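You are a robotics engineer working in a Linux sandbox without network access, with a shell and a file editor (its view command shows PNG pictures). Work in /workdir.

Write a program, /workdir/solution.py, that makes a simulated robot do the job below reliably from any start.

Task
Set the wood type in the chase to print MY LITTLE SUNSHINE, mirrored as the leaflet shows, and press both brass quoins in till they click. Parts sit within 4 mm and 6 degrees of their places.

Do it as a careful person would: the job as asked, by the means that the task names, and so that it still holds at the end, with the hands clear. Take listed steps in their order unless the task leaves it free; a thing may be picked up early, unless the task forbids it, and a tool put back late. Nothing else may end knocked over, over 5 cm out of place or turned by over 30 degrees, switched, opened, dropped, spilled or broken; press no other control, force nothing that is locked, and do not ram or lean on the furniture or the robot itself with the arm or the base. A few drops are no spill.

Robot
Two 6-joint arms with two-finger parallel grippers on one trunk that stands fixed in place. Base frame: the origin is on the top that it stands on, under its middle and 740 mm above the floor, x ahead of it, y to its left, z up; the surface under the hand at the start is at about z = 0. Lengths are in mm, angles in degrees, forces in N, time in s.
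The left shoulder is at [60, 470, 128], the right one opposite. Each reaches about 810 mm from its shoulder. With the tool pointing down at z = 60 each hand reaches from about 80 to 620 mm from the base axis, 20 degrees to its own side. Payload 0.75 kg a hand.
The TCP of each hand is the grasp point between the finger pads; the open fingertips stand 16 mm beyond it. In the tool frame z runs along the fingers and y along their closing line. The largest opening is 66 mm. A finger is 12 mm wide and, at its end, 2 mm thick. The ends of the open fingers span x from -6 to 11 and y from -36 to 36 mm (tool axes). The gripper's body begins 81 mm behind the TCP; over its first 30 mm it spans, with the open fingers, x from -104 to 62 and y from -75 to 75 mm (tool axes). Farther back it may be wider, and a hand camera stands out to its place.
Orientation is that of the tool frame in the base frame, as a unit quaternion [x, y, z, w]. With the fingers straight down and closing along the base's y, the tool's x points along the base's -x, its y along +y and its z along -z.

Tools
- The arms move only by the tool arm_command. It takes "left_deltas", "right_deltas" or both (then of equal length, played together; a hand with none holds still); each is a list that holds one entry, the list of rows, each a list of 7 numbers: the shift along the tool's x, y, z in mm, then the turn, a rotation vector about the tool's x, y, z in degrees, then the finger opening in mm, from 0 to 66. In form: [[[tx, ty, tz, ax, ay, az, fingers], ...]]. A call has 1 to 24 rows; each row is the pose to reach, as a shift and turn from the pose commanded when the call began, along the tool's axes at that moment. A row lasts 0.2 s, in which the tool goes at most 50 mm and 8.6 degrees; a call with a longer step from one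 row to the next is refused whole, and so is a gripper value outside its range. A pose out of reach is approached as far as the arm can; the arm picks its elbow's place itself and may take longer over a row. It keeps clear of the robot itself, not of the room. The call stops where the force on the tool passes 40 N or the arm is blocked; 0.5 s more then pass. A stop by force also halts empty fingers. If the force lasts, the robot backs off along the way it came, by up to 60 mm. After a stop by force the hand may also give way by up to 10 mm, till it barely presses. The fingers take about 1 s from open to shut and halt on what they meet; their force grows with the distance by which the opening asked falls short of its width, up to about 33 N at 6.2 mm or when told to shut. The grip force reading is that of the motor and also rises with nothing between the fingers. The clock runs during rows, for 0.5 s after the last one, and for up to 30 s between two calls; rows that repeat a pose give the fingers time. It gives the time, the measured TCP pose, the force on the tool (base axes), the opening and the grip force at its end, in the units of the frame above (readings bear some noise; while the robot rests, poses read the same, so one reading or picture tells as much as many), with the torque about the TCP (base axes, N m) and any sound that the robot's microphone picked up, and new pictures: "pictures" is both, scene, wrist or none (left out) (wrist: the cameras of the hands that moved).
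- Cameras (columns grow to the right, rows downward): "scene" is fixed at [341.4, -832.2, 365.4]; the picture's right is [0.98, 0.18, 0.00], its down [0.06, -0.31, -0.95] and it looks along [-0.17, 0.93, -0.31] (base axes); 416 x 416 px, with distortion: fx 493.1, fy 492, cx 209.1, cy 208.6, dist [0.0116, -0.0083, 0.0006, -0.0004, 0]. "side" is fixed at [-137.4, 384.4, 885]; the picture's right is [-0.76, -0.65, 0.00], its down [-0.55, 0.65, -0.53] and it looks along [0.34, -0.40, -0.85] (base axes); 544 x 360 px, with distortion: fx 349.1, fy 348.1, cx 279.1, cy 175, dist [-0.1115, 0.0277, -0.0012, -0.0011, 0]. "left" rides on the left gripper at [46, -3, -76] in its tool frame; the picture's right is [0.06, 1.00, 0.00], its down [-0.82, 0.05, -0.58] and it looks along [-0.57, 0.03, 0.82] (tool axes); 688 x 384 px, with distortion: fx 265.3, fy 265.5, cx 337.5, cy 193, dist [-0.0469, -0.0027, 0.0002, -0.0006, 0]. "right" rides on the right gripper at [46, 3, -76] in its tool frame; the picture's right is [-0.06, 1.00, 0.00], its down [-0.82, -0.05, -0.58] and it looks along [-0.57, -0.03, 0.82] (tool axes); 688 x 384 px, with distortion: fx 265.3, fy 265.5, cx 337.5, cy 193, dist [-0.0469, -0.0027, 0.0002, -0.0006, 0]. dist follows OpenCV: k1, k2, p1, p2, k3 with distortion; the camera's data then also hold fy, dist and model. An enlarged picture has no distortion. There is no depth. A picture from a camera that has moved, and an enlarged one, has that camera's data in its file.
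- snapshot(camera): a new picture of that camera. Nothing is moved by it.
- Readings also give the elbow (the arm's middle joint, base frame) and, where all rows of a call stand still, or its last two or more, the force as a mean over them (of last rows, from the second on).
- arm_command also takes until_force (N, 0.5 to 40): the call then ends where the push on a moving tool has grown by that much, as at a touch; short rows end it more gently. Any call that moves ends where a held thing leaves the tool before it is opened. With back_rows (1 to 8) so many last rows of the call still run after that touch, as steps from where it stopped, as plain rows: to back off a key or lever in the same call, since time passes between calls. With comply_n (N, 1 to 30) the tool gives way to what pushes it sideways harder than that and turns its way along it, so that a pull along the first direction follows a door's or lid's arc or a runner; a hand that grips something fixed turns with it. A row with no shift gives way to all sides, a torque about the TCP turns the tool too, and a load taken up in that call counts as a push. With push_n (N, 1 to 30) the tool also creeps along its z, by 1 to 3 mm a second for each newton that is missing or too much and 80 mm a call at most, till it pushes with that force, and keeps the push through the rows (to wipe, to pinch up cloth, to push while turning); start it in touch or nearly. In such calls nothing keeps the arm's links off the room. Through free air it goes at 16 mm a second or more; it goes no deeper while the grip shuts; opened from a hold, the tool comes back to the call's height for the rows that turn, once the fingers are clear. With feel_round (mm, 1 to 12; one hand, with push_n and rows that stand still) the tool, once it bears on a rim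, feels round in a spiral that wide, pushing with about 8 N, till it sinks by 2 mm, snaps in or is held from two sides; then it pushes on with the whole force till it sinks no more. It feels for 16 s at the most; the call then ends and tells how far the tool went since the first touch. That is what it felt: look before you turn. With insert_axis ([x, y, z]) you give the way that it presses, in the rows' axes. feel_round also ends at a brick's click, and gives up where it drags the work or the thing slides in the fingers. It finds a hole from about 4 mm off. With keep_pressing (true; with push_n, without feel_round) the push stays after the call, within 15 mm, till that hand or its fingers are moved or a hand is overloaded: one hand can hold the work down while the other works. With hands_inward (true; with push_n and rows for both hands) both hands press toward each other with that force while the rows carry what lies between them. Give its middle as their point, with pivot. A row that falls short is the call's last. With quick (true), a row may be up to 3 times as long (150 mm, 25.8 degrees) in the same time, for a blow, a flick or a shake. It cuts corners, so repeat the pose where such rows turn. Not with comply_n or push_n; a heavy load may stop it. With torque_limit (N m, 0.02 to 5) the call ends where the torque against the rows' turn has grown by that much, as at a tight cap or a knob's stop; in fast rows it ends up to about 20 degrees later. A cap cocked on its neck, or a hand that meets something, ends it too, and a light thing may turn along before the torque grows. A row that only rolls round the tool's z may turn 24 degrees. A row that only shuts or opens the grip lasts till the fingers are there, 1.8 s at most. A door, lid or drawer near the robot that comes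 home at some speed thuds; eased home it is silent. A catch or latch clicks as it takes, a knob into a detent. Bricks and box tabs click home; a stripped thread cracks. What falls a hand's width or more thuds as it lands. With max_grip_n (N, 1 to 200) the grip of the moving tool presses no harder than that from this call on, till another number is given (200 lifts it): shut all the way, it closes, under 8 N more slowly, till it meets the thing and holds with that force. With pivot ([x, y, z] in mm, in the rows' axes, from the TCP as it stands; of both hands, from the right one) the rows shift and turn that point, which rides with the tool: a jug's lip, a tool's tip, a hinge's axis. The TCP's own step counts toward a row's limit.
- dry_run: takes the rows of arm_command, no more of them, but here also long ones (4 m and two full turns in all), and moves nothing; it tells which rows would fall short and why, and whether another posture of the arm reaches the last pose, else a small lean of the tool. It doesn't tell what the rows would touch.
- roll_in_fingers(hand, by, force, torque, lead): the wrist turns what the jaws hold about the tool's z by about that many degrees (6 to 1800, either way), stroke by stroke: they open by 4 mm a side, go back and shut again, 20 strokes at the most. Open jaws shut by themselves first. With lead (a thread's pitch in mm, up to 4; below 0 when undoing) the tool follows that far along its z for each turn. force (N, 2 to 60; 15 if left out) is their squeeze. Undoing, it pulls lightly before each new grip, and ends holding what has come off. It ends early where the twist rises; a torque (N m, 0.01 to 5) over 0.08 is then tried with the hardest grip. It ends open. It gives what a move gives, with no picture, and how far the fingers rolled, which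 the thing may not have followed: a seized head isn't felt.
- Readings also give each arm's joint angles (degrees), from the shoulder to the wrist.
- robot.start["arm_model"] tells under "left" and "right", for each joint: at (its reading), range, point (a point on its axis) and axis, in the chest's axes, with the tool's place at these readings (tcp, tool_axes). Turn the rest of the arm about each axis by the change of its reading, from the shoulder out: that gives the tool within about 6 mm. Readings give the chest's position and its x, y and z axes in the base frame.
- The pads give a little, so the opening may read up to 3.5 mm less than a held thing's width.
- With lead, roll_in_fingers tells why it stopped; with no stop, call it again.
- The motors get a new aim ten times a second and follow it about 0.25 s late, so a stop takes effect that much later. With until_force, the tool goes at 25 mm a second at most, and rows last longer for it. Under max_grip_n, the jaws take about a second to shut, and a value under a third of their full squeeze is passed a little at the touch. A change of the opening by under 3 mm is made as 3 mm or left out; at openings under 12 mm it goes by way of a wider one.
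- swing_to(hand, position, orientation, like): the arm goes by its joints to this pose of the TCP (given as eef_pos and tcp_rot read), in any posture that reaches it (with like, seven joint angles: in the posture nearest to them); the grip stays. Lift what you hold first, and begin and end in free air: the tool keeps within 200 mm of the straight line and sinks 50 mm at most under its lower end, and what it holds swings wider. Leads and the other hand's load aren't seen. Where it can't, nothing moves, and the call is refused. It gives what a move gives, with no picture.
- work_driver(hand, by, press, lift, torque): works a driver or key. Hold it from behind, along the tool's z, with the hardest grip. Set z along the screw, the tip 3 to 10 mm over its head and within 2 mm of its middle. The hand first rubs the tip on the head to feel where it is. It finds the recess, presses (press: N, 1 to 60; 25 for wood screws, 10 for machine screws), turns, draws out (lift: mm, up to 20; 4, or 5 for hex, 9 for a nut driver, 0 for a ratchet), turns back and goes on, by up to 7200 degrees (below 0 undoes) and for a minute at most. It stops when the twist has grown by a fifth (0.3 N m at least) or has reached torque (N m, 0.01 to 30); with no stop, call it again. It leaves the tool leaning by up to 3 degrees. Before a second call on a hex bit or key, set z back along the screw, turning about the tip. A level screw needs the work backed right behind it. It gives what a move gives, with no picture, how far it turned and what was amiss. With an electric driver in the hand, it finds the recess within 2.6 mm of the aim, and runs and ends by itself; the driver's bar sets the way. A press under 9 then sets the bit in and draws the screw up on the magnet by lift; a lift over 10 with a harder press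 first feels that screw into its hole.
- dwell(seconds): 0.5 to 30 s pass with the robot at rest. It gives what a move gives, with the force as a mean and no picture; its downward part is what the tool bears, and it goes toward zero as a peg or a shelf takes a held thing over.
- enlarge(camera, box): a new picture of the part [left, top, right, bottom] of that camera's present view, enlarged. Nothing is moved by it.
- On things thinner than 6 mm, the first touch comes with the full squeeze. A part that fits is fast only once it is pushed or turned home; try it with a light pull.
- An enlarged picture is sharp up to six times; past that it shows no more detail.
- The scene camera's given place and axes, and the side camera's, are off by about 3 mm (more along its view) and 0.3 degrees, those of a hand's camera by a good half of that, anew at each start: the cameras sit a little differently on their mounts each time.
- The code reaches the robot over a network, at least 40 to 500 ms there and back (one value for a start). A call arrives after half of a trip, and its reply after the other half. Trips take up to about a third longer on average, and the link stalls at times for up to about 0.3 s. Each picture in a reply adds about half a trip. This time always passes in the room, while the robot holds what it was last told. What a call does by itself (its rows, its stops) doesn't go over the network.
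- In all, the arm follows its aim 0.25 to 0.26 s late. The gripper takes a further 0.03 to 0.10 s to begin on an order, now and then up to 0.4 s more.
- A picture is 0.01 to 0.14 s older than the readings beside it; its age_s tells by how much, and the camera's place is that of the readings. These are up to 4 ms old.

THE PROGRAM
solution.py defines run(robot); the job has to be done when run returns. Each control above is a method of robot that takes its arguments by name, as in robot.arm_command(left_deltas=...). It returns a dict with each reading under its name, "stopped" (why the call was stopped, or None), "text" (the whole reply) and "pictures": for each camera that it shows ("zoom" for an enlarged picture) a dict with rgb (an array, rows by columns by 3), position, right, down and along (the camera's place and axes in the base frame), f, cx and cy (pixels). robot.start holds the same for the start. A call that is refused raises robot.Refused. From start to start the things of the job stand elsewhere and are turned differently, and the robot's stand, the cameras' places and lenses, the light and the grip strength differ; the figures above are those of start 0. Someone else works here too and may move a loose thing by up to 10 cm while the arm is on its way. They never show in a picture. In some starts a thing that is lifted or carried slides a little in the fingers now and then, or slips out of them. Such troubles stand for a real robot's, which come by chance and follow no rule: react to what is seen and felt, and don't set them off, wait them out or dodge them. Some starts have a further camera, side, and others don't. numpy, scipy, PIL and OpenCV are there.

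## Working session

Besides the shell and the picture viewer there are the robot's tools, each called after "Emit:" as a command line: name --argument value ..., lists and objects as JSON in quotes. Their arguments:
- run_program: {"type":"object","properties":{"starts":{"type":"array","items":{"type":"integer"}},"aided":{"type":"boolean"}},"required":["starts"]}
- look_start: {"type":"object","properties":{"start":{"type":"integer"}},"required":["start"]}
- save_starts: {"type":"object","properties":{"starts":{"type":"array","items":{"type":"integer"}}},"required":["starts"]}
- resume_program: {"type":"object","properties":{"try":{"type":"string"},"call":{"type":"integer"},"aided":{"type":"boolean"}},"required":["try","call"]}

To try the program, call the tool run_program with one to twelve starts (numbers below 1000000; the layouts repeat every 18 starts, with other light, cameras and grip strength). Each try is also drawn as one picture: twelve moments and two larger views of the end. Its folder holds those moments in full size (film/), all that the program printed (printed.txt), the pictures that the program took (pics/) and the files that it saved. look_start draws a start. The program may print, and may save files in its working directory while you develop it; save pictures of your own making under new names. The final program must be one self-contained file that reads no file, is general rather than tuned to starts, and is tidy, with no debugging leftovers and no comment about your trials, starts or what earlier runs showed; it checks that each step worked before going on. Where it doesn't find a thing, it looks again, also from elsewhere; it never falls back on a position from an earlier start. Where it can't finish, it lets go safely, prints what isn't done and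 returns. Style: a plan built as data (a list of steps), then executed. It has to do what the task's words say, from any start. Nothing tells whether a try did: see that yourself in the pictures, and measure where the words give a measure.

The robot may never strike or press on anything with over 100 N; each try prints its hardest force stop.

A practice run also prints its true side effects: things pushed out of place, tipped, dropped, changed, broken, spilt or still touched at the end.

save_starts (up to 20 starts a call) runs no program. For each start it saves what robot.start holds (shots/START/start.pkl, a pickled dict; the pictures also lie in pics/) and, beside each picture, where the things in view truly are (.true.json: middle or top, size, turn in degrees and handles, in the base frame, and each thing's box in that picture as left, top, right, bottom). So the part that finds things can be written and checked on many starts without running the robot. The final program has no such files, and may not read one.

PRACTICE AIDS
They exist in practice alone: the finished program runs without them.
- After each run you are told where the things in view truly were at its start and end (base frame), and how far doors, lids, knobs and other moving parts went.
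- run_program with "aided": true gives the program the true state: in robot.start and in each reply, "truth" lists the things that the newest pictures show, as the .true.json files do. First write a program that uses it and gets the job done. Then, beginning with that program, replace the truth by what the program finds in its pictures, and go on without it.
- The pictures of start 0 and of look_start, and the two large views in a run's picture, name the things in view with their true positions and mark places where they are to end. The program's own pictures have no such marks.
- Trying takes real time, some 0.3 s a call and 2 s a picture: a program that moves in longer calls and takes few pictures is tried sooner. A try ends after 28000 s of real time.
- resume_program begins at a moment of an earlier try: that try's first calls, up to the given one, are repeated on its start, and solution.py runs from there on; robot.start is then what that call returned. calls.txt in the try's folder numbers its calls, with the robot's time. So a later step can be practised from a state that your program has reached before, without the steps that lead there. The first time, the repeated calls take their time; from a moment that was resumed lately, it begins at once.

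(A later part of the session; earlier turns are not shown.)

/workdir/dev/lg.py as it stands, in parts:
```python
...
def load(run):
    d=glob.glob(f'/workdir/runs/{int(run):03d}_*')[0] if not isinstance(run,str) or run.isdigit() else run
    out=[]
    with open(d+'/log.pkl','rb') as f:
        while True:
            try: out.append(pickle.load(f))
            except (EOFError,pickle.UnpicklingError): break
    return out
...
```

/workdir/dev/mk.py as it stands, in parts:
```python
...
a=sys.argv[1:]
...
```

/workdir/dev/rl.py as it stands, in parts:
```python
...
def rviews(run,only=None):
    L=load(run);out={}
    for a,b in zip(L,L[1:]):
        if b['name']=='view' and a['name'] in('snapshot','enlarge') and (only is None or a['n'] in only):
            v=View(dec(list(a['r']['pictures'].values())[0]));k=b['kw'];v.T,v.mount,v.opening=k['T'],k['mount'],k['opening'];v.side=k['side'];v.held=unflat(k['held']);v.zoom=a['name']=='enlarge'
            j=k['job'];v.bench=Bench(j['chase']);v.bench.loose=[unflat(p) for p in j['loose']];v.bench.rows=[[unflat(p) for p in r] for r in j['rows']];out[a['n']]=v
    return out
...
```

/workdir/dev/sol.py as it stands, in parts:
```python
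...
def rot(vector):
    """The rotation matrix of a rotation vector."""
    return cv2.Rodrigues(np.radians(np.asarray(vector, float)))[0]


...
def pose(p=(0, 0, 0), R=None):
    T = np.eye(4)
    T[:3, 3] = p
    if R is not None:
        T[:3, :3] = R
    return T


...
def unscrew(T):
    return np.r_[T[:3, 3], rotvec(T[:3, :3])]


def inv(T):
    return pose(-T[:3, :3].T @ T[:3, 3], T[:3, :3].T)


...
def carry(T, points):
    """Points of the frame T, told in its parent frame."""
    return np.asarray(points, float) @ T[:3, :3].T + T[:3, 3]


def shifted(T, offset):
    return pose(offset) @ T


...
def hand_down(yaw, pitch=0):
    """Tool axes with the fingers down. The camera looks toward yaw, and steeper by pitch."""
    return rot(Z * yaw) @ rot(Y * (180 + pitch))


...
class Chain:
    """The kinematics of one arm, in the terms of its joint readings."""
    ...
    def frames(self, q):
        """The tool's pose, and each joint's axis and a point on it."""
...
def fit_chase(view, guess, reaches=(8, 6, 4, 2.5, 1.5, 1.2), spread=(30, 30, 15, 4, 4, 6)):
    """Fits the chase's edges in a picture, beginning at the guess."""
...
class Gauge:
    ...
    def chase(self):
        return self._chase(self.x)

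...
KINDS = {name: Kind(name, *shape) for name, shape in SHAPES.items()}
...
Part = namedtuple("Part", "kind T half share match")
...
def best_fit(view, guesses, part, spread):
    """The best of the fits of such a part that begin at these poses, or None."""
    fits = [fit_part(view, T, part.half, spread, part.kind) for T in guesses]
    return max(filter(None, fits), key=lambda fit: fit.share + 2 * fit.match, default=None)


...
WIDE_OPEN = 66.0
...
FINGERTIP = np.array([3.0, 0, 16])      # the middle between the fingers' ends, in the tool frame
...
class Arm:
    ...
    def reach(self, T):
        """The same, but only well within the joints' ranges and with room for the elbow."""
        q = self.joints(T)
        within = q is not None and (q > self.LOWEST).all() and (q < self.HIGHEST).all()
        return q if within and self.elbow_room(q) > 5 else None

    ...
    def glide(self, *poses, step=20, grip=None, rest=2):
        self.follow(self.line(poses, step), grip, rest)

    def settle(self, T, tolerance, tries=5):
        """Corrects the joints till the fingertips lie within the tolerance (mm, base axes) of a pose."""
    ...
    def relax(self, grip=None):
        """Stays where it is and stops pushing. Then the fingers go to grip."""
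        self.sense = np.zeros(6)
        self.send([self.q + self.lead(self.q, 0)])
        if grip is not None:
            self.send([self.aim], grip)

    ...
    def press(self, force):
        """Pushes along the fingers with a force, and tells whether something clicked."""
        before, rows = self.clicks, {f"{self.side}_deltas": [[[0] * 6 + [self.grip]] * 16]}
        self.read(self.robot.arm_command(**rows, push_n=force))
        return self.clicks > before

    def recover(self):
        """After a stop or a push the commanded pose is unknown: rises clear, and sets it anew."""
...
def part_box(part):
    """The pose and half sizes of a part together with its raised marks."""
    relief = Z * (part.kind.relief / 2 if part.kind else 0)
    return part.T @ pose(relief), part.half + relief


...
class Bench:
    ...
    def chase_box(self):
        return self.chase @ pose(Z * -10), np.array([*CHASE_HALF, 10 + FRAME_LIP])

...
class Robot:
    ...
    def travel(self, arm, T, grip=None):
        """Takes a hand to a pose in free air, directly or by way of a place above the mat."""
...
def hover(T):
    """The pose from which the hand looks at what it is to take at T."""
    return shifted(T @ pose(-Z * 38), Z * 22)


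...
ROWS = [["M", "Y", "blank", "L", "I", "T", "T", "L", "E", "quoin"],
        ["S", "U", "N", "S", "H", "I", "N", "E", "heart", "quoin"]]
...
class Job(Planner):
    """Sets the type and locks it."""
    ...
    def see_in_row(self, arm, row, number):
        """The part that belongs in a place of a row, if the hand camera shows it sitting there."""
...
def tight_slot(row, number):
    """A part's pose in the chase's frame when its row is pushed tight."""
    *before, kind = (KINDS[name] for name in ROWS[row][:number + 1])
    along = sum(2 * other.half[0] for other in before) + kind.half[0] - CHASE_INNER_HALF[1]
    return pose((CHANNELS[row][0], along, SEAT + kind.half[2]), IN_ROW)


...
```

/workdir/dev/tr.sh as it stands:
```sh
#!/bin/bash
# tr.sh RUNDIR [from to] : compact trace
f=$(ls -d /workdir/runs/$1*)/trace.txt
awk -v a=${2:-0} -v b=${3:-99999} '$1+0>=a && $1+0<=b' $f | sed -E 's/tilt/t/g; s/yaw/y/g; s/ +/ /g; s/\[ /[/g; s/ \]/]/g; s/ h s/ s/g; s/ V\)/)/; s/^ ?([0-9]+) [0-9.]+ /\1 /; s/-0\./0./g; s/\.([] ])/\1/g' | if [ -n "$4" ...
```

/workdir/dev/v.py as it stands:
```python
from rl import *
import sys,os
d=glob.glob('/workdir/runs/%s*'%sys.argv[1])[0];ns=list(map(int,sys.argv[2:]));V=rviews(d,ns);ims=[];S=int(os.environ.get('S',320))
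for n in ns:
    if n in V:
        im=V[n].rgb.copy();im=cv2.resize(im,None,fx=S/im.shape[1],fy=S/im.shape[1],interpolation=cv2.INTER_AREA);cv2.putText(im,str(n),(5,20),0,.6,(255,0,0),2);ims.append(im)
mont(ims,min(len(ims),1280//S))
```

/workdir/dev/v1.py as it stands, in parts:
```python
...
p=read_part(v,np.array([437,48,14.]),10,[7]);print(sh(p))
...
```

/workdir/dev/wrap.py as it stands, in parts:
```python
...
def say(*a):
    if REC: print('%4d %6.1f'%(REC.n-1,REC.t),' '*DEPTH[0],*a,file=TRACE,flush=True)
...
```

View /workdir/dev/a.png

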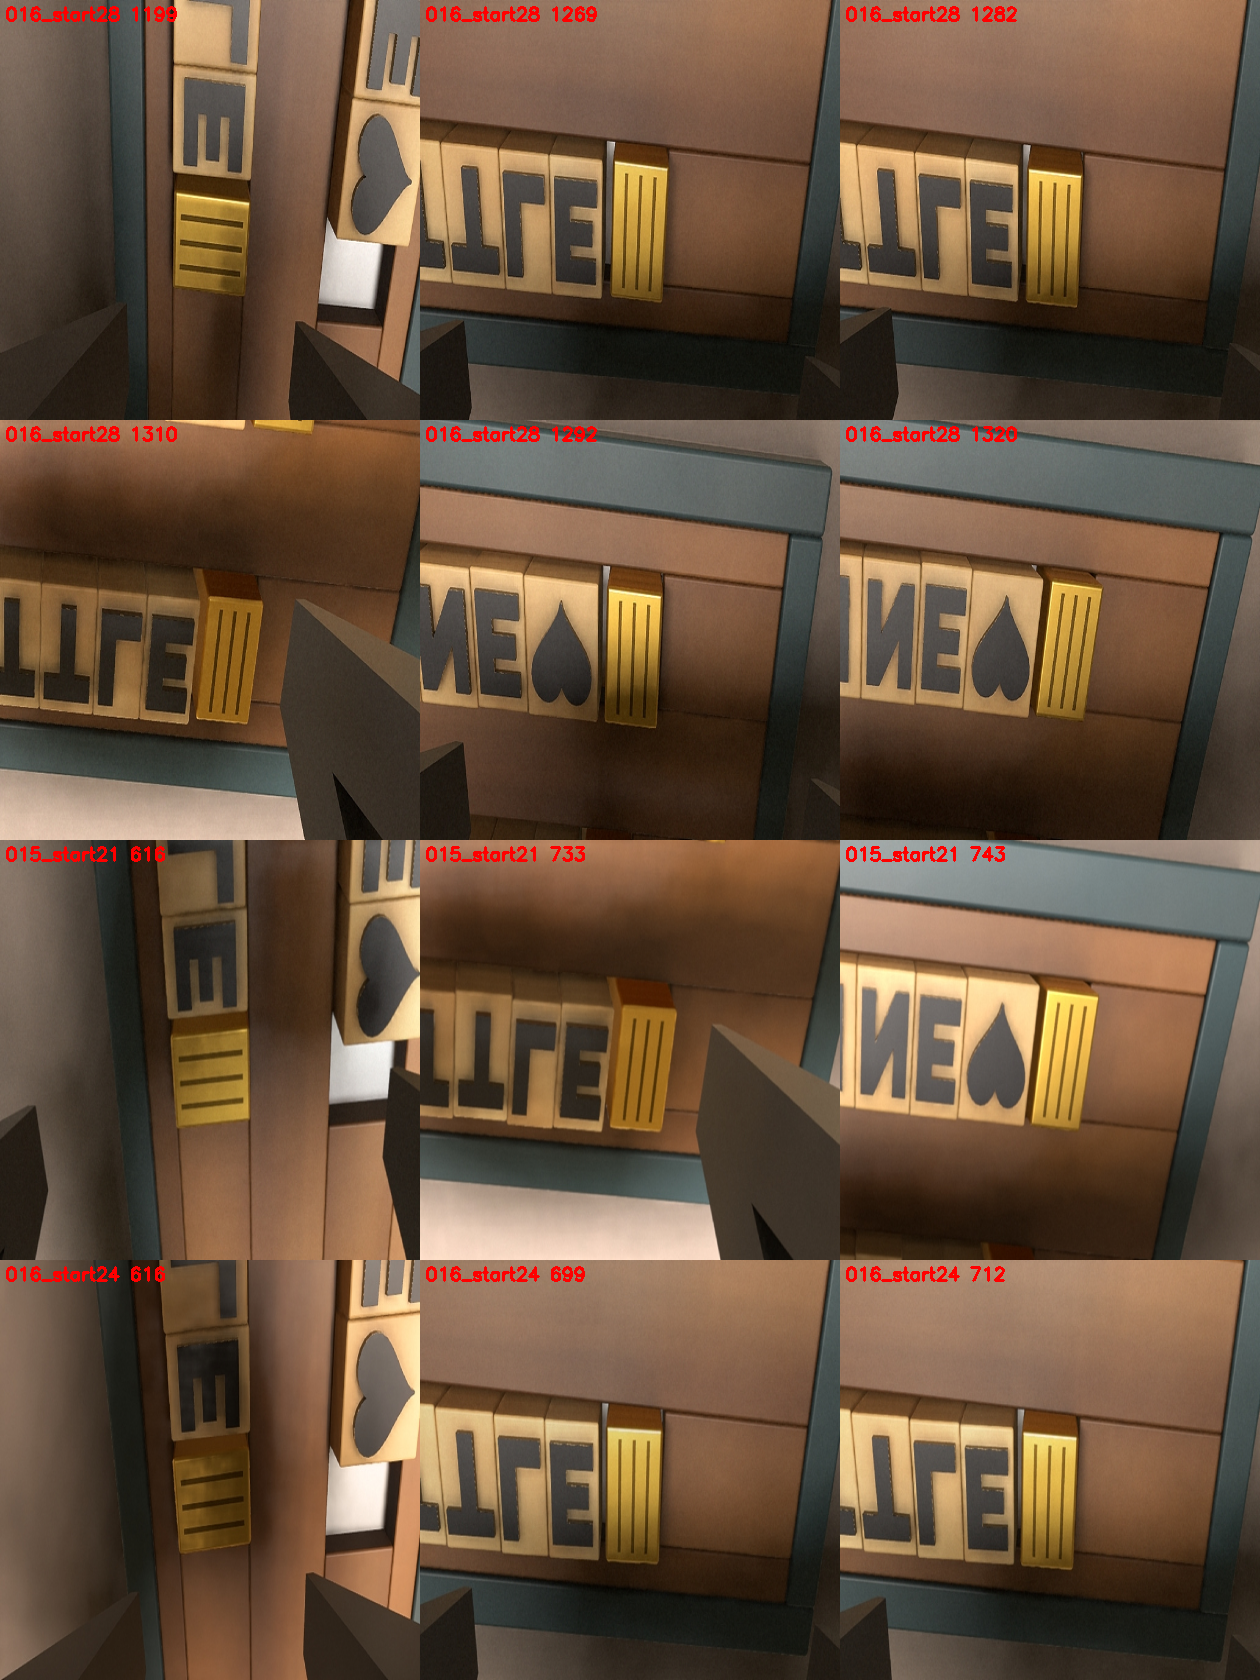

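```bash
cd /workdir; cat dev/mk.py; python -c "
import json;d=json.load(open('shots/0/pics/000_side.true.json'));print(type(d), d.keys() if isinstance(d,dict) else '');
t=d if isinstance(d,list) else d['things']
for x in t: print({k:v for k,v in x.items() if k!='box'})" | cut -c1-220 | head -30
```

```text
import glob,sys,pickle
src=''.join(open(f).read() for f in sorted(glob.glob('/workdir/src/*.py')))
open('/workdir/dev/sol.py','w').write(src)
a=sys.argv[1:]
if a and a[0]=='final': open('/workdir/solution.py','w').write(src)
elif a:
    extra=''
    for x in a[1:]:
        if x.startswith('resume='):
            run,step=x[7:].split(':');d=glob.glob('/workdir/runs/%s*'%run)[0]
            st=pickle.load(open(d+'/st%02d.pkl'%int(step),'rb'));st['start']=pickle.load(open(d+'/start.pkl','rb'))
            extra+='RESUME=(%r,%s)\n'%(pickle.dumps(st),step);print('resume',d,'call',st['n']-1)
        elif x.endswith('.py'): extra+=open(x).read()
        else: extra+=x+'\n'
    open('/workdir/solution.py','w').write(src+open('/workdir/dev/wrap.py').read()+extra)
<class 'dict'> dict_keys(['time_s', 'things'])
{'name': 'letter m type block', 'centre': [291.0, -273.0, 19.0], 'size': [19.0, 22.0, 23.0], 'yaw': -58.0, 'tilt': 0, 'foot_top_z': [7.0, 30.0]}
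{'name': 'letter y type block', 'centre': [385.0, 111.0, 19.0], 'size': [18.0, 22.0, 23.0], 'yaw': -156.0, 'tilt': 0, 'foot_top_z': [7.0, 30.0]}
{'name': 'blank spacing block', 'centre': [179.0, -326.0, 17.0], 'size': [14.0, 22.0, 20.0], 'yaw': -111.0, 'tilt': 0, 'foot_top_z': [7.0, 27.0]}
{'name': 'letter l type block', 'centre': [191.0, 176.0, 19.0], 'size': [14.0, 22.0, 23.0], 'yaw': 93.0, 'tilt': 0, 'foot_top_z': [7.0, 30.0]}
{'name': 'letter i type block', 'centre': [222.0, 319.0, 19.0], 'size': [12.0, 22.0, 23.0], 'yaw': -123.0, 'tilt': 0, 'foot_top_z': [7.0, 30.0]}
{'name': 'letter t type block', 'centre': [273.0, -360.0, 12.0], 'size': [16.0, 22.0, 23.0], 'yaw': -87.0, 'tilt': 0, 'foot_top_z': [0.0, 23.0]}
{'name': 'letter t type block', 'centre': [313.0, 109.0, 19.0], 'size': [16.0, 22.0, 23.0], 'yaw': 155.0, 'tilt': 0, 'foot_top_z': [7.0, 30.0]}
{'name': 'letter l type block', 'centre': [86.0, 128.0, 11.0], 'size': [14.0, 22.0, 23.0], 'yaw': 107.0, 'tilt': 90, 'foot_top_z': [0.0, 22.0]}
{'name': 'letter e type block', 'centre': [342.0, -76.0, 19.0], 'size': [15.0, 22.0, 23.0], 'yaw': -68.0, 'tilt': 0, 'foot_top_z': [7.0, 30.0]}
{'name': 'letter s type block', 'centre': [342.0, -161.0, 19.0], 'size': [15.0, 22.0, 23.0], 'yaw': 117.0, 'tilt': 0, 'foot_top_z': [7.0, 30.0]}
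{'name': 'letter u type block', 'centre': [210.0, 359.0, 12.0], 'size': [16.0, 22.0, 23.0], 'yaw': -89.0, 'tilt': 0, 'foot_top_z': [0.0, 23.0]}
{'name': 'letter n type block', 'centre': [60.0, -199.0, 12.0], 'size': [17.0, 22.0, 23.0], 'yaw': 176.0, 'tilt': 0, 'foot_top_z': [0.0, 23.0]}
{'name': 'letter s type block', 'centre': [413.0, 71.0, 19.0], 'size': [15.0, 22.0, 23.0], 'yaw': -139.0, 'tilt': 0, 'foot_top_z': [7.0, 30.0]}
{'name': 'letter h type block', 'centre': [150.0, 206.0, 19.0], 'size': [17.0, 22.0, 23.0], 'yaw': -71.0, 'tilt': 0, 'foot_top_z': [7.0, 30.0]}
{'name': 'letter i type block', 'centre': [289.0, -26.0, 19.0], 'size': [12.0, 22.0, 23.0], 'yaw': 29.0, 'tilt': 0, 'foot_top_z': [7.0, 30.0]}
{'name': 'letter n type block', 'centre': [43.0, -286.0, 12.0], 'size': [17.0, 22.0, 23.0], 'yaw': -69.0, 'tilt': 0, 'foot_top_z': [0.0, 23.0]}
```

```bash
cd /workdir; cat dev/rl.py dev/lg.py dev/jb.py; cat src/a_geometry.py | sed -n 75,160p
```

```text
from lg import *;from sol import *
import time
np.set_printoptions(suppress=True,precision=1,linewidth=200)
def unflat(p): return None if p is None else Part(p[0] and KINDS[p[0]],*p[1:])
def rviews(run,only=None):
    L=load(run);out={}
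    for a,b in zip(L,L[1:]):
        if b['name']=='view' and a['name'] in('snapshot','enlarge') and (only is None or a['n'] in only):
            v=View(dec(list(a['r']['pictures'].values())[0]));k=b['kw'];v.T,v.mount,v.opening=k['T'],k['mount'],k['opening'];v.side=k['side'];v.held=unflat(k['held']);v.zoom=a['name']=='enlarge'
            j=k['job'];v.bench=Bench(j['chase']);v.bench.loose=[unflat(p) for p in j['loose']];v.bench.rows=[[unflat(p) for p in r] for r in j['rows']];out[a['n']]=v
    return out
def drawbox(im,v,T,half,col=(0,255,0)):
    for al,f,s in zip(EDGE_ALONG,EDGE_FACES,facing(half,carry(inv(T),v.eye))):
        if s.max()>0:
            m=f.sum(0)*half;p=v.project(carry(T,[m-al*half,m+al*half]))
            cv2.line(im,*[tuple(int(x) for x in q*16) for q in p],col,1,cv2.LINE_AA,4)
def crop(im,v,m,mm=24,px=150):
    c=v.project(m);s=v.scale(m)*mm*2/px
    return cv2.warpAffine(im,np.array([[s,0,c[0]-s*px/2],[0,s,c[1]-s*px/2]]),(px,px),flags=cv2.INTER_AREA|cv2.WARP_INVERSE_MAP)
def tile(v,m,p=None,txt='',mm=26,px=110,gain=1):
    im=v.rgb.copy() if gain==1 else np.clip(v.rgb*float(gain),0,255).astype(np.uint8)
    if p: drawbox(im,v,p.T,p.half)
    im=crop(im,v,m,mm,px);cv2.putText(im,txt,(2,11),0,.4,(255,0,0),1);return im
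def sh(x): return 'None' if x is None else '<%s %s tilt%.0f h%s s%.2f m%.2f>'%(x.kind and x.kind.name,x.T[:3,3],angle(x.T[:3,:3]@upward(x.T),Z),'' if x.kind else x.half*2,x.share,x.match)
import re
def observations(run):
    d=glob.glob('/workdir/runs/%03d_*'%run)[0] if isinstance(run,int) else run
    for l in open(d+'/trace.txt'):
        m=re.match(r'\s*(\d+)\s+\S+\s+observe \w+ \[([^\]]*)\]()',l)
        if m: yield int(m[1]),np.array(m[2].split(),float),int(m[3] or 9),l
import pickle, numpy as np, cv2, glob
np.set_printoptions(suppress=True,precision=2,linewidth=200)
def load(run):
    d=glob.glob(f'/workdir/runs/{int(run):03d}_*')[0] if not isinstance(run,str) or run.isdigit() else run
    out=[]
    with open(d+'/log.pkl','rb') as f:
        while True:
            try: out.append(pickle.load(f))
            except (EOFError,pickle.UnpicklingError): break
    return out
def dec(p):
    q={k:v for k,v in p.items() if k!='png'}; q['rgb']=cv2.imdecode(p['png'],1)[:,:,::-1].copy(); return q
def pics(L,tag=None):
    return [(e,c,dec(p)) for e in L if tag is None or e['tag']==tag for c,p in e['r']['pictures'].items()]
def mont(ims,cols,fn='/workdir/dev/a.png',scale=1,rgb=True):
    ims=[np.ascontiguousarray(i if i.ndim==3 else np.dstack([i]*3)) for i in ims]
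    H=max(i.shape[0] for i in ims);W=max(i.shape[1] for i in ims)
    ims=[cv2.copyMakeBorder(i,0,H-i.shape[0],0,W-i.shape[1],0) for i in ims]
    while len(ims)%cols: ims.append(ims[0]*0)
    M=np.vstack([np.hstack(ims[i:i+cols]) for i in range(0,len(ims),cols)])
    if scale!=1: M=cv2.resize(M,None,fx=scale,fy=scale,interpolation=cv2.INTER_AREA if scale<1 else cv2.INTER_CUBIC)
    cv2.imwrite(fn,M[:,:,::-1] if rgb else M)
from rl import *
def job(run,step):
    d=glob.glob('/workdir/runs/%03d_*'%run)[0]
    st=pickle.load(open(d+'/start.pkl','rb'))
    for p in st['pictures'].values(): p['rgb']=np.zeros((384,688,3),np.uint8)
    class R: start=st
    j=Job(R);s=pickle.load(open(d+'/st%02d.pkl'%step,'rb'))['job']
    for a,x in zip(j.arms,s['arms']): vars(a).update(x);a.held=unflat(x['held'])
    j.bench.chase=j.bench.home=s['chase'];j.bench.loose=[unflat(p) for p in s['loose']];j.bench.rows=[[unflat(p) for p in r] for r in s['rows']];j.working=next((a for a in j.arms if a.side==s['working']),None)
    return j
def why(j,arm,T,op,part):
    pts,needs=hand_points(op);r=j.bench.distance(carry(T,pts),part)-needs;i=r.argmin()
    return 'room %.1f at %s -> %s all %.1f q %s %s'%(r[i],pts[i],carry(T,pts[i]),j.bench.room(T,op,part),arm.joints(T),arm.reach(T) is not None)


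def slope(function, x, step=0.01):
    """The value of a function and its Jacobian."""
    value = function(x)
    return value, np.stack([(function(x + step * e) - value) / step for e in np.eye(len(x))], 1)


def box_distance(T, half, points):
    """The signed distance of points from a box."""
    d = np.abs(carry(inv(T), points)) - half
    return np.linalg.norm(np.maximum(d, 0), axis=-1) + np.minimum(d.max(-1), 0)


def box_hides(T, half, eye, points):
    """Which of the points lie behind a box, seen from the eye."""
    start = carry(inv(T), eye)
    way = carry(inv(T), points) - start + 1e-9
    a, b = (-half - start) / way, (half - start) / way
    enter, leave = np.minimum(a, b).max(-1), np.maximum(a, b).min(-1)
    return (enter < leave) & (enter < 1) & (leave > 0)


class Chain:
    """The kinematics of one arm, in the terms of its joint readings."""

    JOINTS = [0, 1, 3, 4, 5, 6]

    def __init__(self, start, side):
        model = start["arm_model"][side]
        chest = pose(start["chest position"], np.array(start["chest axes"]).T)
        self.at = np.array(model["at"])[self.JOINTS]
        self.range = np.array(model["range"])[self.JOINTS]
        self.axes = unit(np.array(model["axis"])[self.JOINTS] @ chest[:3, :3].T)
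        self.points = carry(chest, np.array(model["point"])[self.JOINTS])
        tool = Rotation.from_matrix(chest[:3, :3] @ np.array(model["tool_axes"]).T).as_matrix()
        self.tool = pose(carry(chest, model["tcp"]), tool)
        self.shoulder = self.points[1]
        self.wrist = carry(inv(self.tool), self.points[4])
        self.span = np.linalg.norm(np.diff(self.points[[1, 2, 4]], axis=0), axis=1).sum()

    def frames(self, q):
        """The tool's pose, and each joint's axis and a point on it."""
        R, p, axes, points = np.eye(3), np.zeros(3), [], []
        for axis, point, turn in zip(self.axes, self.points, q - self.at):
            axes.append(R @ axis)
            points.append(R @ point + p)
            R = R @ rot(axis * turn)
            p = points[-1] - R @ point
        return pose(p, R) @ self.tool, np.array(axes), np.array(points)

    def forward(self, q):
        return self.frames(q)[0]

    def jacobian(self, q):
        T, axes, points = self.frames(q)
        return T, np.vstack([np.radians(np.cross(axes, T[:3, 3] - points).T), axes.T])

    def refine(self, T, q):
        """The joints near q that give the pose T, or None."""
        for _ in range(25):
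            now, J = self.jacobian(q)
            error = np.r_[T[:3, 3] - now[:3, 3], rotvec(T[:3, :3] @ now[:3, :3].T)]
            if np.abs(error).max() < 0.002:
                return q
            step = np.linalg.solve(J.T @ J + 1e-4 * np.eye(6), J.T @ error)
            q = q + step * min(1, 25 / np.abs(step).max())
        return None

    def solve(self, T):
        """The joints that give the pose T with the elbow up and the wrist bent down, or None."""
        way = carry(T, self.wrist) - self.shoulder
        if np.linalg.norm(way) > self.span - 2:
            return None
        was = self.points[4] - self.shoulder
        swing = np.degrees(np.arctan2(way[1], way[0]) - np.arctan2(was[1], was[0]))
        q = np.array([self.at[0] + self.axes[0, 2] * swing, 0, 90, 0, 80, 0])
        now, axes, _ = self.frames(q)
        across = (turn_onto(T[:3, 2], now[:3, 2]) @ T[:3, 0]) @ now[:3, :3]
        q[5] = np.degrees(np.arctan2(across[1], across[0])) * np.sign(axes[5] @ now[:3, 2])
        q = self.refine(T, q)
        return None if q is None else (q + 180) % 360 - 180
```

```bash
cd /workdir; cat > dev/x1.py <<'E'
def try_press(self,row,side,yaw,dx=0,dy=0,forces=(14,),drag=0,tilt=(0,0,0)):
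    quoin=self.bench.rows[row][-1]
    arm=next(a for a in self.arms if a.side==side)
    R=rot(np.array(tilt,float))@self.bench.chase[:3,:3]@hand_down(yaw)
    T=pose(carry(quoin.T,Z*quoin.half[2])-R@FINGERTIP,R)
    if arm.reach(shifted(T,Z*45)) is None:
        say('NOREACH',side,yaw);return False
    self.travel(arm,hover(T),WIDE_OPEN)
    seen=self.see_in_row(arm,row,9) or quoin
    T2=shifted(T,(seen.T-quoin.T)[:3,3]*(1,1,0)+Y*dy+X*dx)
    arm.glide(shifted(T2,Z*30),grip=0,rest=6)
    arm.glide(shifted(T2,Z*6),step=12)
    arm.settle(shifted(T2,Z*6),(1.2,1.2,2),4)
    arm.glide(shifted(T2,-Z*2),step=3)
    if drag:
        arm.glide(shifted(T2,-Z*2+Y*drag),step=2)
        arm.relax()
    ok=any(arm.press(f) for f in forces)
    say('EXP',side,yaw,dx,dy,forces,drag,tilt,'->',ok)
    arm.recover()
    self.travel(arm,hover(T),WIDE_OPEN)
    self.see_in_row(arm,row,9)
    return ok
def lock(self,row):
    for kw in EXPS:
        if try_press(self,row,**kw): break
Job.lock=lock
EDIT=lambda p:p[:24]
E
python dev/mk.py dev resume=016_start24:23 dev/x1.py "EXPS=[dict(side='right',yaw=0),dict(side='left',yaw=90),dict(side='left',yaw=270),dict(side='left',yaw=0,dx=5),dict(side='left',yaw=0,dx=-5),dict(side='left',yaw=0,drag=-6),dict(side='right',yaw=0,forces=(22,30))]"
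```

```text
resume /workdir/runs/016_start24 call 682
```

Emit:
resume_program --try "016_start24" --call 682

```text
start 24: the program ran to its end; ended at 1144 s after 39 calls; force stops 0; side effects: none; picture: runs/018_start24/film.png
truly, at the start (base frame, mm): letter m type block middle [192.0, -315.0, 19.0], turned 1.0 degrees; letter y type block middle [356.0, 5.0, 19.0], turned 59.0 degrees; blank spacing block middle [7.0, -99.0, 10.0], turned -84.0 degrees; letter l type block middle [268.0, 317.0, 19.0], turned -36.0 degrees; letter i type block middle [243.0, 359.0, 12.0], turned -155.0 degrees; letter t type block middle [326.0, -269.0, 19.0], turned 145.0 degrees; letter t type block middle [420.0, 201.0, 19.0], turned 93.0 degrees; letter l type block middle [206.0, 132.0, 19.0], turned -81.0 degrees; letter e type block middle [423.0, -31.0, 19.0], turned 26.0 degrees; letter s type block middle [422.0, -86.0, 19.0], turned 168.0 degrees; letter u type block middle [178.0, 247.0, 19.0], turned 25.0 degrees; letter n type block middle [241.0, -360.0, 12.0], turned 144.0 degrees; letter s type block middle [383.0, -39.0, 19.0], turned 51.0 degrees; letter h type block middle [398.0, 337.0, 19.0], turned -72.0 degrees; letter i type block middle [430.0, 135.0, 19.0], turned -4.0 degrees; letter n type block middle [267.0, -134.0, 19.0], turned 94.0 degrees
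truly, at the end (base frame, mm): letter m type block middle [274.0, -91.0, 22.0], turned -90.0 degrees; letter y type block middle [274.0, -73.0, 22.0], turned -90.0 degrees; blank spacing block middle [274.0, -57.0, 20.0], turned -90.0 degrees; letter l type block middle [275.0, 15.0, 22.0], turned -90.0 degrees; letter i type block middle [227.0, -15.0, 22.0], turned -90.0 degrees; letter t type block middle [275.0, -16.0, 22.0], turned -90.0 degrees; letter t type block middle [275.0, 0.0, 22.0], turned -90.0 degrees; letter l type block middle [275.0, -43.0, 22.0], turned -90.0 degrees; letter e type block middle [275.0, 30.0, 22.0], turned -90.0 degrees; letter s type block middle [226.0, -45.0, 22.0], turned -90.0 degrees; letter u type block middle [227.0, -78.0, 22.0], turned -90.0 degrees; letter n type block middle [227.0, 0.0, 22.0], turned 90.0 degrees; letter s type block middle [226.0, -93.0, 22.0], turned 90.0 degrees; letter h type block middle [227.0, -29.0, 22.0], turned 90.0 degrees; letter i type block middle [275.0, -30.0, 22.0], turned -90.0 degrees; letter n type block middle [226.0, -61.0, 22.0], turned -90.0 degrees
All steps are done.
```

```bash
cd /workdir; grep -E 'EXP|NOREACH|press|see_in_row|TEXT' runs/018_start24/trace.txt | cut -c1-170
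```

```text
 682 1070.9  === step 23 press the quoin of row 1 in wall 0
 684 1074.8   see_in_row right 0 9 -> <quoin [274.6  47.2  20.3] tilt0 yaw1 h s0.77 m0.96>  
 692 1089.2   press 14 -> False tip[274.9  48.1  29.4] F[2.2, 4.5, 18.0] 
 692 1089.2   EXP right 0 0 0 (14,) 0 (0, 0, 0) -> False
 697 1095.6   see_in_row right 0 9 -> <quoin [274.8  47.3  20.3] tilt0 yaw1 h s0.60 m0.96>  
 700 1105.7   see_in_row left 0 9 -> <quoin [274.2  46.5  20.1] tilt0 yaw2 h s0.91 m0.96>  
 704 1114.9   press 14 -> False tip[274.7  45.9  29.3] F[1.7, -2.8, 18.5] 
 704 1114.9   EXP left 90 0 0 (14,) 0 (0, 0, 0) -> False
 709 1121.3   see_in_row left 0 9 -> <quoin [274.2  46.5  20.1] tilt0 yaw0 h s0.90 m0.96>  
 712 1128.3   see_in_row left 0 9 -> <quoin [274.8  46.7  19.3] tilt0 yaw0 h s0.82 m0.95>  
 716 1137.5    TEXT ['heard: snap']
 716 1137.5   press 14 -> True tip[275.1  46.9  28.5] F[-0.8, -1.4, 18.5] 
 716 1137.5   EXP left 270 0 0 (14,) 0 (0, 0, 0) -> True
 721 1143.9   see_in_row left 0 9 -> <quoin [274.8  46.7  19.1] tilt0 yaw-0 h s0.86 m0.95>  
```

```bash
cd /workdir; S=420 python dev/v.py 018 684 697 700 709 712 721; dev/tr.sh 018 700 721 1
```

```text
700 see_in_row left 0 9 -> <quoin [274.2 46.5 20.1] t0 y2 s0.91 m0.96> 
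701 glide T[274.2 49.5 76.6] -> None off[0.6 0.8 -3.6] F[-3.4 7.6 1.6] w0.0 
702 glide T[274.2 49.5 52.6] -> None off[0.4 0.4 0.7] F[1.9 -3.9 6.4] w0.0 
702 settle T[274.2 49.5 52.6] (1.2 1.2 2) 4 -> True off[0.4 0.4 0.7] 
703 glide T[274.2 49.5 44.6] -> None off[0.3 0.1 0.9] F[3.4 -6.7 12] w0.0 
704 press 14 -> False tip[274.7 45.9 29.3] F[1.7, -2.8, 18.5] 
704 EXP left 90 0 0 (14,) 0 (0, 0, 0) -> False
704 recover
705 glide T[274.6 49 90.3] -> None off[-2.6 4.7 -18.7] F[0.4 0.8 -8.8] w0.0 
706 glide T[272.3 53.2 116.7] -> None off[1.5 -3.2 11.4] F[0.4 1.6 -8.7] w0.0 
709 see_in_row left 0 9 -> <quoin [274.2 46.5 20.1] t0 y0 s0.90 m0.96> 
712 see_in_row left 0 9 -> <quoin [274.8 46.7 19.3] t0 y0 s0.82 m0.95> 
713 glide T[274.8 43.7 76.6] -> None off[0.3 0.4 -3.6] F[2.5 -5.2 5.9] w0.0 
714 glide T[274.8 43.7 52.6] -> None off[0 0.5 -1.4] F[1.7 -3.4 5] w0.0 
714 settle T[274.8 43.7 52.6] (1.2 1.2 2) 4 -> True off[0 0.5 -1.4] 
715 glide T[274.8 43.7 44.6] -> None off[0.1 0.6 1] F[0 1 8.8] w0.0 
716 TEXT ['heard: snap']
716 press 14 -> True tip[275.1 46.9 28.5] F[0.8, -1.4, 18.5] 
716 EXP left 270 0 0 (14,) 0 (0, 0, 0) -> True
716 recover
717 glide T[275.1 43.9 89.5] -> None off[-2 3.4 -19.3] F[-1.7 1.9 -9] w0.0 
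718 glide T[273.3 46.9 115.1] -> None off[1.7 -2.4 14.6] F[-1.5 2.5 -9.5] w0.0 
721 see_in_row left 0 9 -> <quoin [274.8 46.7 19.1] t0 y-0 s0.86 m0.95> 
721 end wall 108
721 loose <A [318.8 214 17.7] t0 y3 s0.96 m0.97>
721 loose <R [378.3 269.4 17.8] t0 y-4 s0.90 m0.98>
721 loose <O [378.4 160 17.6] t0 y-178 s0.87 m0.98>
```

View /workdir/dev/a.png

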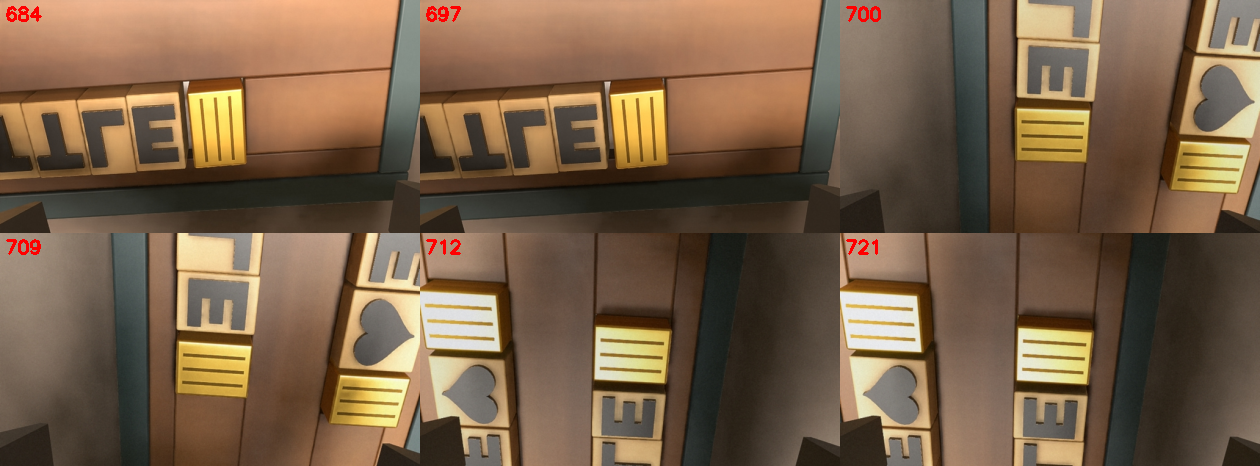

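```bash
cd /workdir; cat > dev/p1.py <<'E'
from rl import *
np.set_printoptions(precision=2)
for d in ['014_start21','015_start21','016_start24','016_start28','017_start24','018_start24']:
    d='/workdir/runs/'+d;L=load(d);st=pickle.load(open(d+'/start.pkl','rb'))
    ch={s:Chain(st,s) for s in('left','right')};prev=None;print(d)
    for e in L:
        if e['name']!='arm_command':continue
        if 'push_n' in e['kw']:
            s='left' if 'left_deltas' in e['kw'] else 'right';out=[]
            for r in (prev['r'],e['r']):
                q=np.array(r[s+'_joint angles'])[Chain.JOINTS];T,ax,pt=ch[s].frames(q)
                F,M=np.array(r[s+'_ft_force']),np.array(r[s+'_torque'])
                tau=np.cross(ax,T[:3,3]-pt)@F/1000+ax@M
                A=np.cross(ax,carry(T,FINGERTIP)-pt)/1000
                w=1/np.array([.3,1.,.6,.08,.08,.08])
                Ft=np.linalg.lstsq(A*w[:,None],tau*w,rcond=None)[0]
                out.append('tau%s F%s'%(tau,Ft.round(1)))
            print(e['n'],s[0],e['kw']['push_n'],e['r'].get('heard') or '-',out[1],'| before',out[0].split('F')[1])
        prev=e
print(A)
E
cd dev; python p1.py
```

```text
/workdir/runs/014_start21
630 l 14 snap tau[ 0.14 -7.41 -3.49  0.13  0.88 -0.07] F[-2.   4.6 17.1] | before [1.2 0.1 9.9]
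631 l 22 - tau[ -0.44 -11.37  -5.76   0.07   1.12  -0.07] F[-2.   6.7 26.4] | before [-2.   4.6 17.1]
632 l 28 - tau[ -0.69 -14.61  -7.78  -0.02   1.02  -0.12] F[-1.3  7.4 33.2] | before [-2.   6.7 26.4]
633 l 30 - tau[ -0.23 -14.87  -6.01   0.07   2.43  -0.13] F[-5.  13.1 35. ] | before [-1.3  7.4 33.2]
/workdir/runs/015_start21
708 l 14 snap tau[ 0.08 -8.25 -5.03  0.12  0.21 -0.07] F[-0.5  2.  18.5] | before [-0.2  1.3 10.1]
718 l 14 snap tau[-0.44 -6.93 -4.35 -0.14  0.17 -0.06] F[ 0.9  2.3 16.4] | before [ 0.3  2.7 11.7]
/workdir/runs/016_start24
691 l 14 - tau[-0.42 -9.42 -6.47 -0.14 -0.47  0.04] F[ 0.8 -1.9 19.6] | before [-1.3  2.9  8.9]
692 l 22 - tau[  0.55 -12.76  -8.45   0.16  -0.42  -0.01] F[-1.2 -2.2 27. ] | before [ 0.8 -1.9 19.6]
693 l 28 - tau[  0.82 -15.6  -10.05   0.24  -0.36  -0.03] F[-2.1 -1.8 33.1] | before [-1.2 -2.2 27. ]
694 l 30 - tau[ -0.07 -16.63  -8.87  -0.08   0.98  -0.02] F[-3.4  4.7 36.3] | before [-2.1 -1.8 33.1]
704 l 14 - tau[-0.3  -9.01 -6.17 -0.08 -0.4   0.03] F[ 0.5 -1.7 18.8] | before [ 4.  -7.3 13.6]
705 l 22 - tau[  0.33 -12.66  -7.61   0.06   0.14  -0.01] F[-1.9  0.5 27.1] | before [ 0.5 -1.7 18.8]
706 l 28 - tau[  0.23 -16.22  -9.95   0.03  -0.03  -0.02] F[-1.9  0.1 34.4] | before [-1.9  0.5 27.1]
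707 l 30 - tau[  1.02 -17.14 -10.3    0.3    0.05  -0.  ] F[-3.5  0.1 36.4] | before [-1.9  0.1 34.4]
717 l 14 - tau[-0.15 -9.21 -6.41  0.02 -0.5   0.1 ] F[ 0.2 -2.2 19.1] | before [ 1.2 -3.9 11.1]
718 l 22 - tau[ -0.3  -12.62  -7.68  -0.06   0.08   0.08] F[-1.   0.5 26.8] | before [ 0.2 -2.2 19.1]
719 l 28 - tau[  0.5  -16.64  -9.23   0.26   0.67   0.05] F[-4.1  2.7 35.7] | before [-1.   0.5 26.8]
720 l 30 - tau[  0.5  -17.07  -9.28   0.12   0.8    0.01] F[-4.1  3.7 36.9] | before [-4.1  2.7 35.7]
/workdir/runs/016_start28
1274 l 14 - tau[ 0.62 -9.31 -7.4   0.53 -1.09  0.06] F[ 0.7 -5.4 19.7] | before [ 0.6 -3.9 14.4]
1275 l 22 - tau[  0.41 -10.99  -6.46   0.51   0.3    0.07] F[-2.2  0.6 24.4] | before [ 0.7 -5.4 19.7]
1276 l 28 - tau[  0.61 -14.95  -7.9    0.56   1.03   0.01] F[-4.1  3.9 33.6] | before [-2.2  0.6 24.4]
1277 l 30 - tau[  0.63 -15.1   -8.43   0.55   0.5   -0.05] F[-2.9  1.8 33. ] | before [-4.1  3.9 33.6]
1287 l 14 snap tau[ 0.14 -8.02 -5.84  0.17 -0.54 -0.  ] F[ 1.  -2.6 17.2] | before [ 2.  -3.  14.5]
1297 l 14 snap tau[ 0.07 -8.27 -4.79  0.14  0.55 -0.03] F[-1.  2. 20.] | before [ 1.  -3.3 13. ]
/workdir/runs/017_start24
692 l 14 - tau[ 0.99 -9.67 -8.15  0.24 -1.59  0.02] F[ 1.  -7.3 19.6] | before [ 0.9 -7.1 13.2]
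704 l 14 - tau[ 1.19 -8.66 -6.18  0.31 -0.52 -0.02] F[-1.3 -3.2 18.5] | before [ 1.  -5.  16.3]
718 l 14 snap tau[ 0.95 -8.16 -5.38  0.37 -0.02  0.08] F[-2.6 -0.8 18.8] | before [-0.2 -5.  13.5]
/workdir/runs/018_start24
692 r 14 - tau[-0.19 -9.93 -6.02  0.03 -0.47  0.04] F[ 1.2  1.7 17.8] | before [ 6.6 11.3 14.6]
704 l 14 - tau[-0.2  -8.59 -5.73 -0.14 -0.23  0.05] F[ 0.  -0.6 18.4] | before [ 2.1 -4.7 12. ]
716 l 14 snap tau[ 0.54 -8.36 -4.87  0.09  0.38  0.07] F[-2.3  0.9 18.5] | before [-0.9  2.2  8.7]
[[-0.43 -0.22 -0.  ]
 [-0.04  0.09 -0.48]
 [-0.14  0.3  -0.28]
 [-0.18 -0.08 -0.02]
 [-0.09  0.2   0.  ]
 [-0.    0.   -0.  ]]
```

```bash
cd /workdir; python dev/mk.py; cat src/d_parts.py | sed -n 1,215p | grep -n -A14 'def fit_part\|def best_fit' | head -70; sed -n 1,146p src/c_chase.py | grep -A22 'def fit_chase'
```

```text
162:def fit_part(view, guess, half, spread, kind=None, reaches=(1.5, 1, 0.8)):
163-    """Fits the edges of a box, and of its marks if the kind is known. Else its size is fitted too."""
164-    x, finish = np.zeros(9), kind.finish if kind else WOOD
165-    spread = np.r_[spread, [1e-3 if kind else 1.0] * 3]
166-    for reach in reaches:
167-        T = guess @ screw(x)
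168-        eye, R = carry(inv(T), view.eye), T[:3, :3]
169-        points, tangents, outward = box_outline(half + x[6:], eye)
170-        bevel, marks = finish.bevel * outward, np.zeros(len(points), bool)
171-        if kind and kind.marks and unit(eye - Z * half[2])[2] > 0.3:
172-            more = kind.mark_outline
173-            on_top = (more[2] @ eye < 0)[:, None] * Z * kind.relief
174-            points, tangents, outward, bevel, marks = (np.concatenate(pair) for pair in zip(
175-                (points, tangents, outward, bevel, marks),
176-                ((more[0] + on_top) / half, more[1], more[2], 0 * more[2], np.ones(len(more[0]), bool))))
--
201:def best_fit(view, guesses, part, spread):
202-    """The best of the fits of such a part that begin at these poses, or None."""
203-    fits = [fit_part(view, T, part.half, spread, part.kind) for T in guesses]
204-    return max(filter(None, fits), key=lambda fit: fit.share + 2 * fit.match, default=None)
205-
206-
207-def match_face(view, T, kind, slack):
208-    """How well the picture shows a kind's marks at the pose T, shifted by up to slack half mm; and the shift."""
209-    face = carry(T, Z * kind.half[2])
210-    eye = unit(view.eye - face) @ T[:3, :3]
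211-    if not kind.marks or eye[2] < 0.3:
212-        return 0.0, np.zeros(3)
213-    template = kind.template(eye)
214-    xs, ys = (np.arange(-(n // 2) - slack, n // 2 + slack + 1) / 2 for n in template.shape[::-1])
215-    points = face + grid(xs, ys, 0).transpose(1, 0, 2) @ T[:3, :3].T
def fit_chase(view, guess, reaches=(8, 6, 4, 2.5, 1.5, 1.2), spread=(30, 30, 15, 4, 4, 6)):
    """Fits the chase's edges in a picture, beginning at the guess."""
    x, T = np.zeros(6), guess
    for reach in reaches:
        points, tangents, outward, tone = chase_outline(carry(inv(T), view.eye), reach < 2)
        seen = view.shows(carry(T, points))
        if seen.sum() < 30:
            return None
        points, tone, R = points[seen], tone[seen], T[:3, :3]
        found, across, score = find_edges(view, carry(T, points), tangents[seen] @ R.T, outward[seen] @ R.T,
                                          reach, lambda change: (change * tone[:, None]).sum(-1))
        scale = view.scale(carry(T, points))
        weights = np.clip(score / 0.03, 0, 1) ** 2

        def misfit(x):
            return ((view.project(carry(guess @ screw(x), points)) - found) * across).sum(1)

        x, information = adjust(misfit, x, spread, weights, np.maximum(0.15 * reach * scale, 0.4))
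        T = guess @ screw(x)
    good = (np.abs(misfit(x)) < np.maximum(1, 0.45 * scale)) & (weights > 0.3)
    return Sighting(T, information, good.mean(), good.sum())
```

```bash
cd /workdir/dev; cat > p2.py <<'E'
from rl import *
np.set_printoptions(precision=2)
for d,items in (('015_start21',[(616,0,'pre S'),(702,1,'pre S'),(733,0,'post'),(743,1,'post')]),('016_start24',[(616,0,'set'),(682,1,'set'),(686,0,'F'),(699,0,'F'),(712,0,'F')]),
    ('016_start28',[(1199,0,'set'),(1267,1,'set'),(1269,0,'F'),(1282,0,'S'),(1292,1,'S'),(1310,0,'post'),(1320,1,'post')]),('017_start24',[(687,0,'F'),(699,0,'F'),(713,1,'S'),(724,1,'post')]),
    ('018_start24',[(684,0,'F'),(697,0,'-'),(700,0,'F'),(709,0,'-'),(712,0,'S'),(721,0,'post')])):
    V=rviews('/workdir/runs/'+d,[i[0] for i in items]);print(d)
    for n,row,tag in items:
        if n not in V: continue
        v=V[n];b=v.bench;v.blockers=[part_box(p) for p in sum(b.rows,[])]+[(b.chase@tight_slot(row,9),KINDS['quoin'].half+1)]
        c=fit_chase(v,b.chase,(3,2.1,1.5,1.2,1),(2,2,.5,.1,.1,.5))
        if c is None: print(n,'no chase');continue
        out=[]
        for k in (8,9):
            kind=KINDS[ROWS[row][k]];slot=c.T@tight_slot(row,k)
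            v.blockers=[part_box(p) for p in sum(b.rows,[]) if np.linalg.norm(p.T[:3,3]-slot[:3,3])>9]+[b.chase_box()]
            p=best_fit(v,[slot@pose(X*s) for s in (0,-1,-2,-3,1)],Part(kind,slot,kind.half,0,0),(2,1.5,.05,.2,.2,2))
            u=unscrew(inv(slot)@p.T);out.append('along %.2f across %.2f yaw %.1f s%.2f'%(-u[0],u[1],u[5],p.share))
        print(n,row,tag,'chase s%.2f n%d'%(c.share,c.count),'| last',out[0],'| quoin',out[1])
E
python p2.py
```

```text
015_start21
616 0 pre S chase s0.93 n62 | last along -0.90 across 0.07 yaw -0.6 s1.00 | quoin along 1.88 across -0.03 yaw -0.1 s0.67
702 1 pre S chase s0.75 n47 | last along -2.05 across -0.37 yaw 0.2 s0.96 | quoin along 0.66 across -0.02 yaw -0.2 s0.71
733 0 post chase s0.82 n75 | last along 0.06 across -0.69 yaw 0.0 s0.88 | quoin along 2.26 across -0.79 yaw 0.5 s0.96
743 1 post chase s0.73 n90 | last along -0.30 across -0.76 yaw 0.6 s0.81 | quoin along 1.97 across -0.21 yaw -0.1 s0.43
016_start24
616 0 set chase s0.93 n71 | last along -0.57 across -0.15 yaw -0.6 s1.00 | quoin along 1.98 across -0.04 yaw 0.7 s0.67
682 1 set chase s0.73 n45 | last along 2.17 across 0.51 yaw 0.4 s0.90 | quoin along 2.99 across -0.19 yaw 0.6 s0.62
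686 0 F chase s1.00 n119 | last along 0.72 across -0.40 yaw -0.8 s0.95 | quoin along 2.77 across 0.21 yaw 1.1 s0.65
699 0 F chase s1.00 n102 | last along 0.13 across -0.48 yaw 1.0 s0.88 | quoin along 2.09 across -0.10 yaw 1.3 s0.72
712 0 F chase s1.00 n106 | last along 0.26 across -0.57 yaw 1.1 s0.88 | quoin along 2.33 across -0.11 yaw 0.7 s0.72
016_start28
1199 0 set chase s0.93 n63 | last along -0.73 across 0.33 yaw -0.3 s0.97 | quoin along 2.24 across 0.27 yaw -1.1 s0.75
1267 1 set chase s0.83 n50 | last along 1.23 across 0.04 yaw 0.1 s0.92 | quoin along 2.89 across 0.35 yaw -0.3 s0.44
1269 0 F chase s0.98 n123 | last along 1.00 across 0.02 yaw -1.0 s0.69 | quoin along 3.29 across 0.16 yaw -0.7 s0.58
1282 0 S chase s1.00 n98 | last along 0.45 across -0.23 yaw -0.5 s0.96 | quoin along 2.66 across 0.39 yaw -0.0 s0.65
1292 1 S chase s1.00 n75 | last along 0.32 across -0.70 yaw -0.1 s0.96 | quoin along 2.36 across -0.01 yaw -0.5 s0.61
1310 0 post chase s0.84 n75 | last along -0.27 across -0.56 yaw 0.1 s0.82 | quoin along 2.03 across -0.89 yaw 0.3 s0.88
1320 1 post chase s0.81 n95 | last along -0.56 across -0.38 yaw 0.3 s0.92 | quoin along 1.82 across -0.23 yaw -0.0 s0.51
017_start24
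687 0 F chase s0.98 n118 | last along 0.73 across -0.38 yaw -1.0 s0.90 | quoin along 2.79 across 0.23 yaw 1.2 s0.67
699 0 F chase s0.96 n119 | last along 0.66 across -0.34 yaw -0.6 s0.92 | quoin along 2.81 across 0.43 yaw 0.5 s0.65
713 1 S chase s0.95 n75 | last along 0.94 across -0.33 yaw -0.2 s1.00 | quoin along 2.34 across -0.38 yaw 0.2 s0.80
724 1 post chase s0.97 n62 | last along 0.72 across -0.30 yaw 0.2 s0.96 | quoin along 2.38 across -0.43 yaw 0.4 s0.67
018_start24
684 0 F chase s0.98 n100 | last along -0.02 across -0.80 yaw -0.4 s0.92 | quoin along 2.26 across -0.14 yaw 0.9 s0.61
697 0 - chase s0.98 n100 | last along -0.00 across -0.76 yaw -0.7 s0.90 | quoin along 2.26 across 0.07 yaw 1.2 s0.57
700 0 F chase s0.96 n52 | last along -0.84 across 0.26 yaw -0.1 s0.96 | quoin along 1.66 across 0.68 yaw 1.5 s0.71
709 0 - chase s0.98 n63 | last along -1.13 across 0.01 yaw -0.3 s1.00 | quoin along 1.75 across 0.22 yaw -0.4 s0.72
712 0 S chase s0.75 n60 | last along 0.10 across -0.10 yaw -0.2 s0.94 | quoin along 2.28 across -0.08 yaw -0.1 s0.46
721 0 post chase s0.74 n59 | last along -1.24 across -0.09 yaw -0.1 s0.94 | quoin along 1.00 across -0.22 yaw -0.1 s0.37
```

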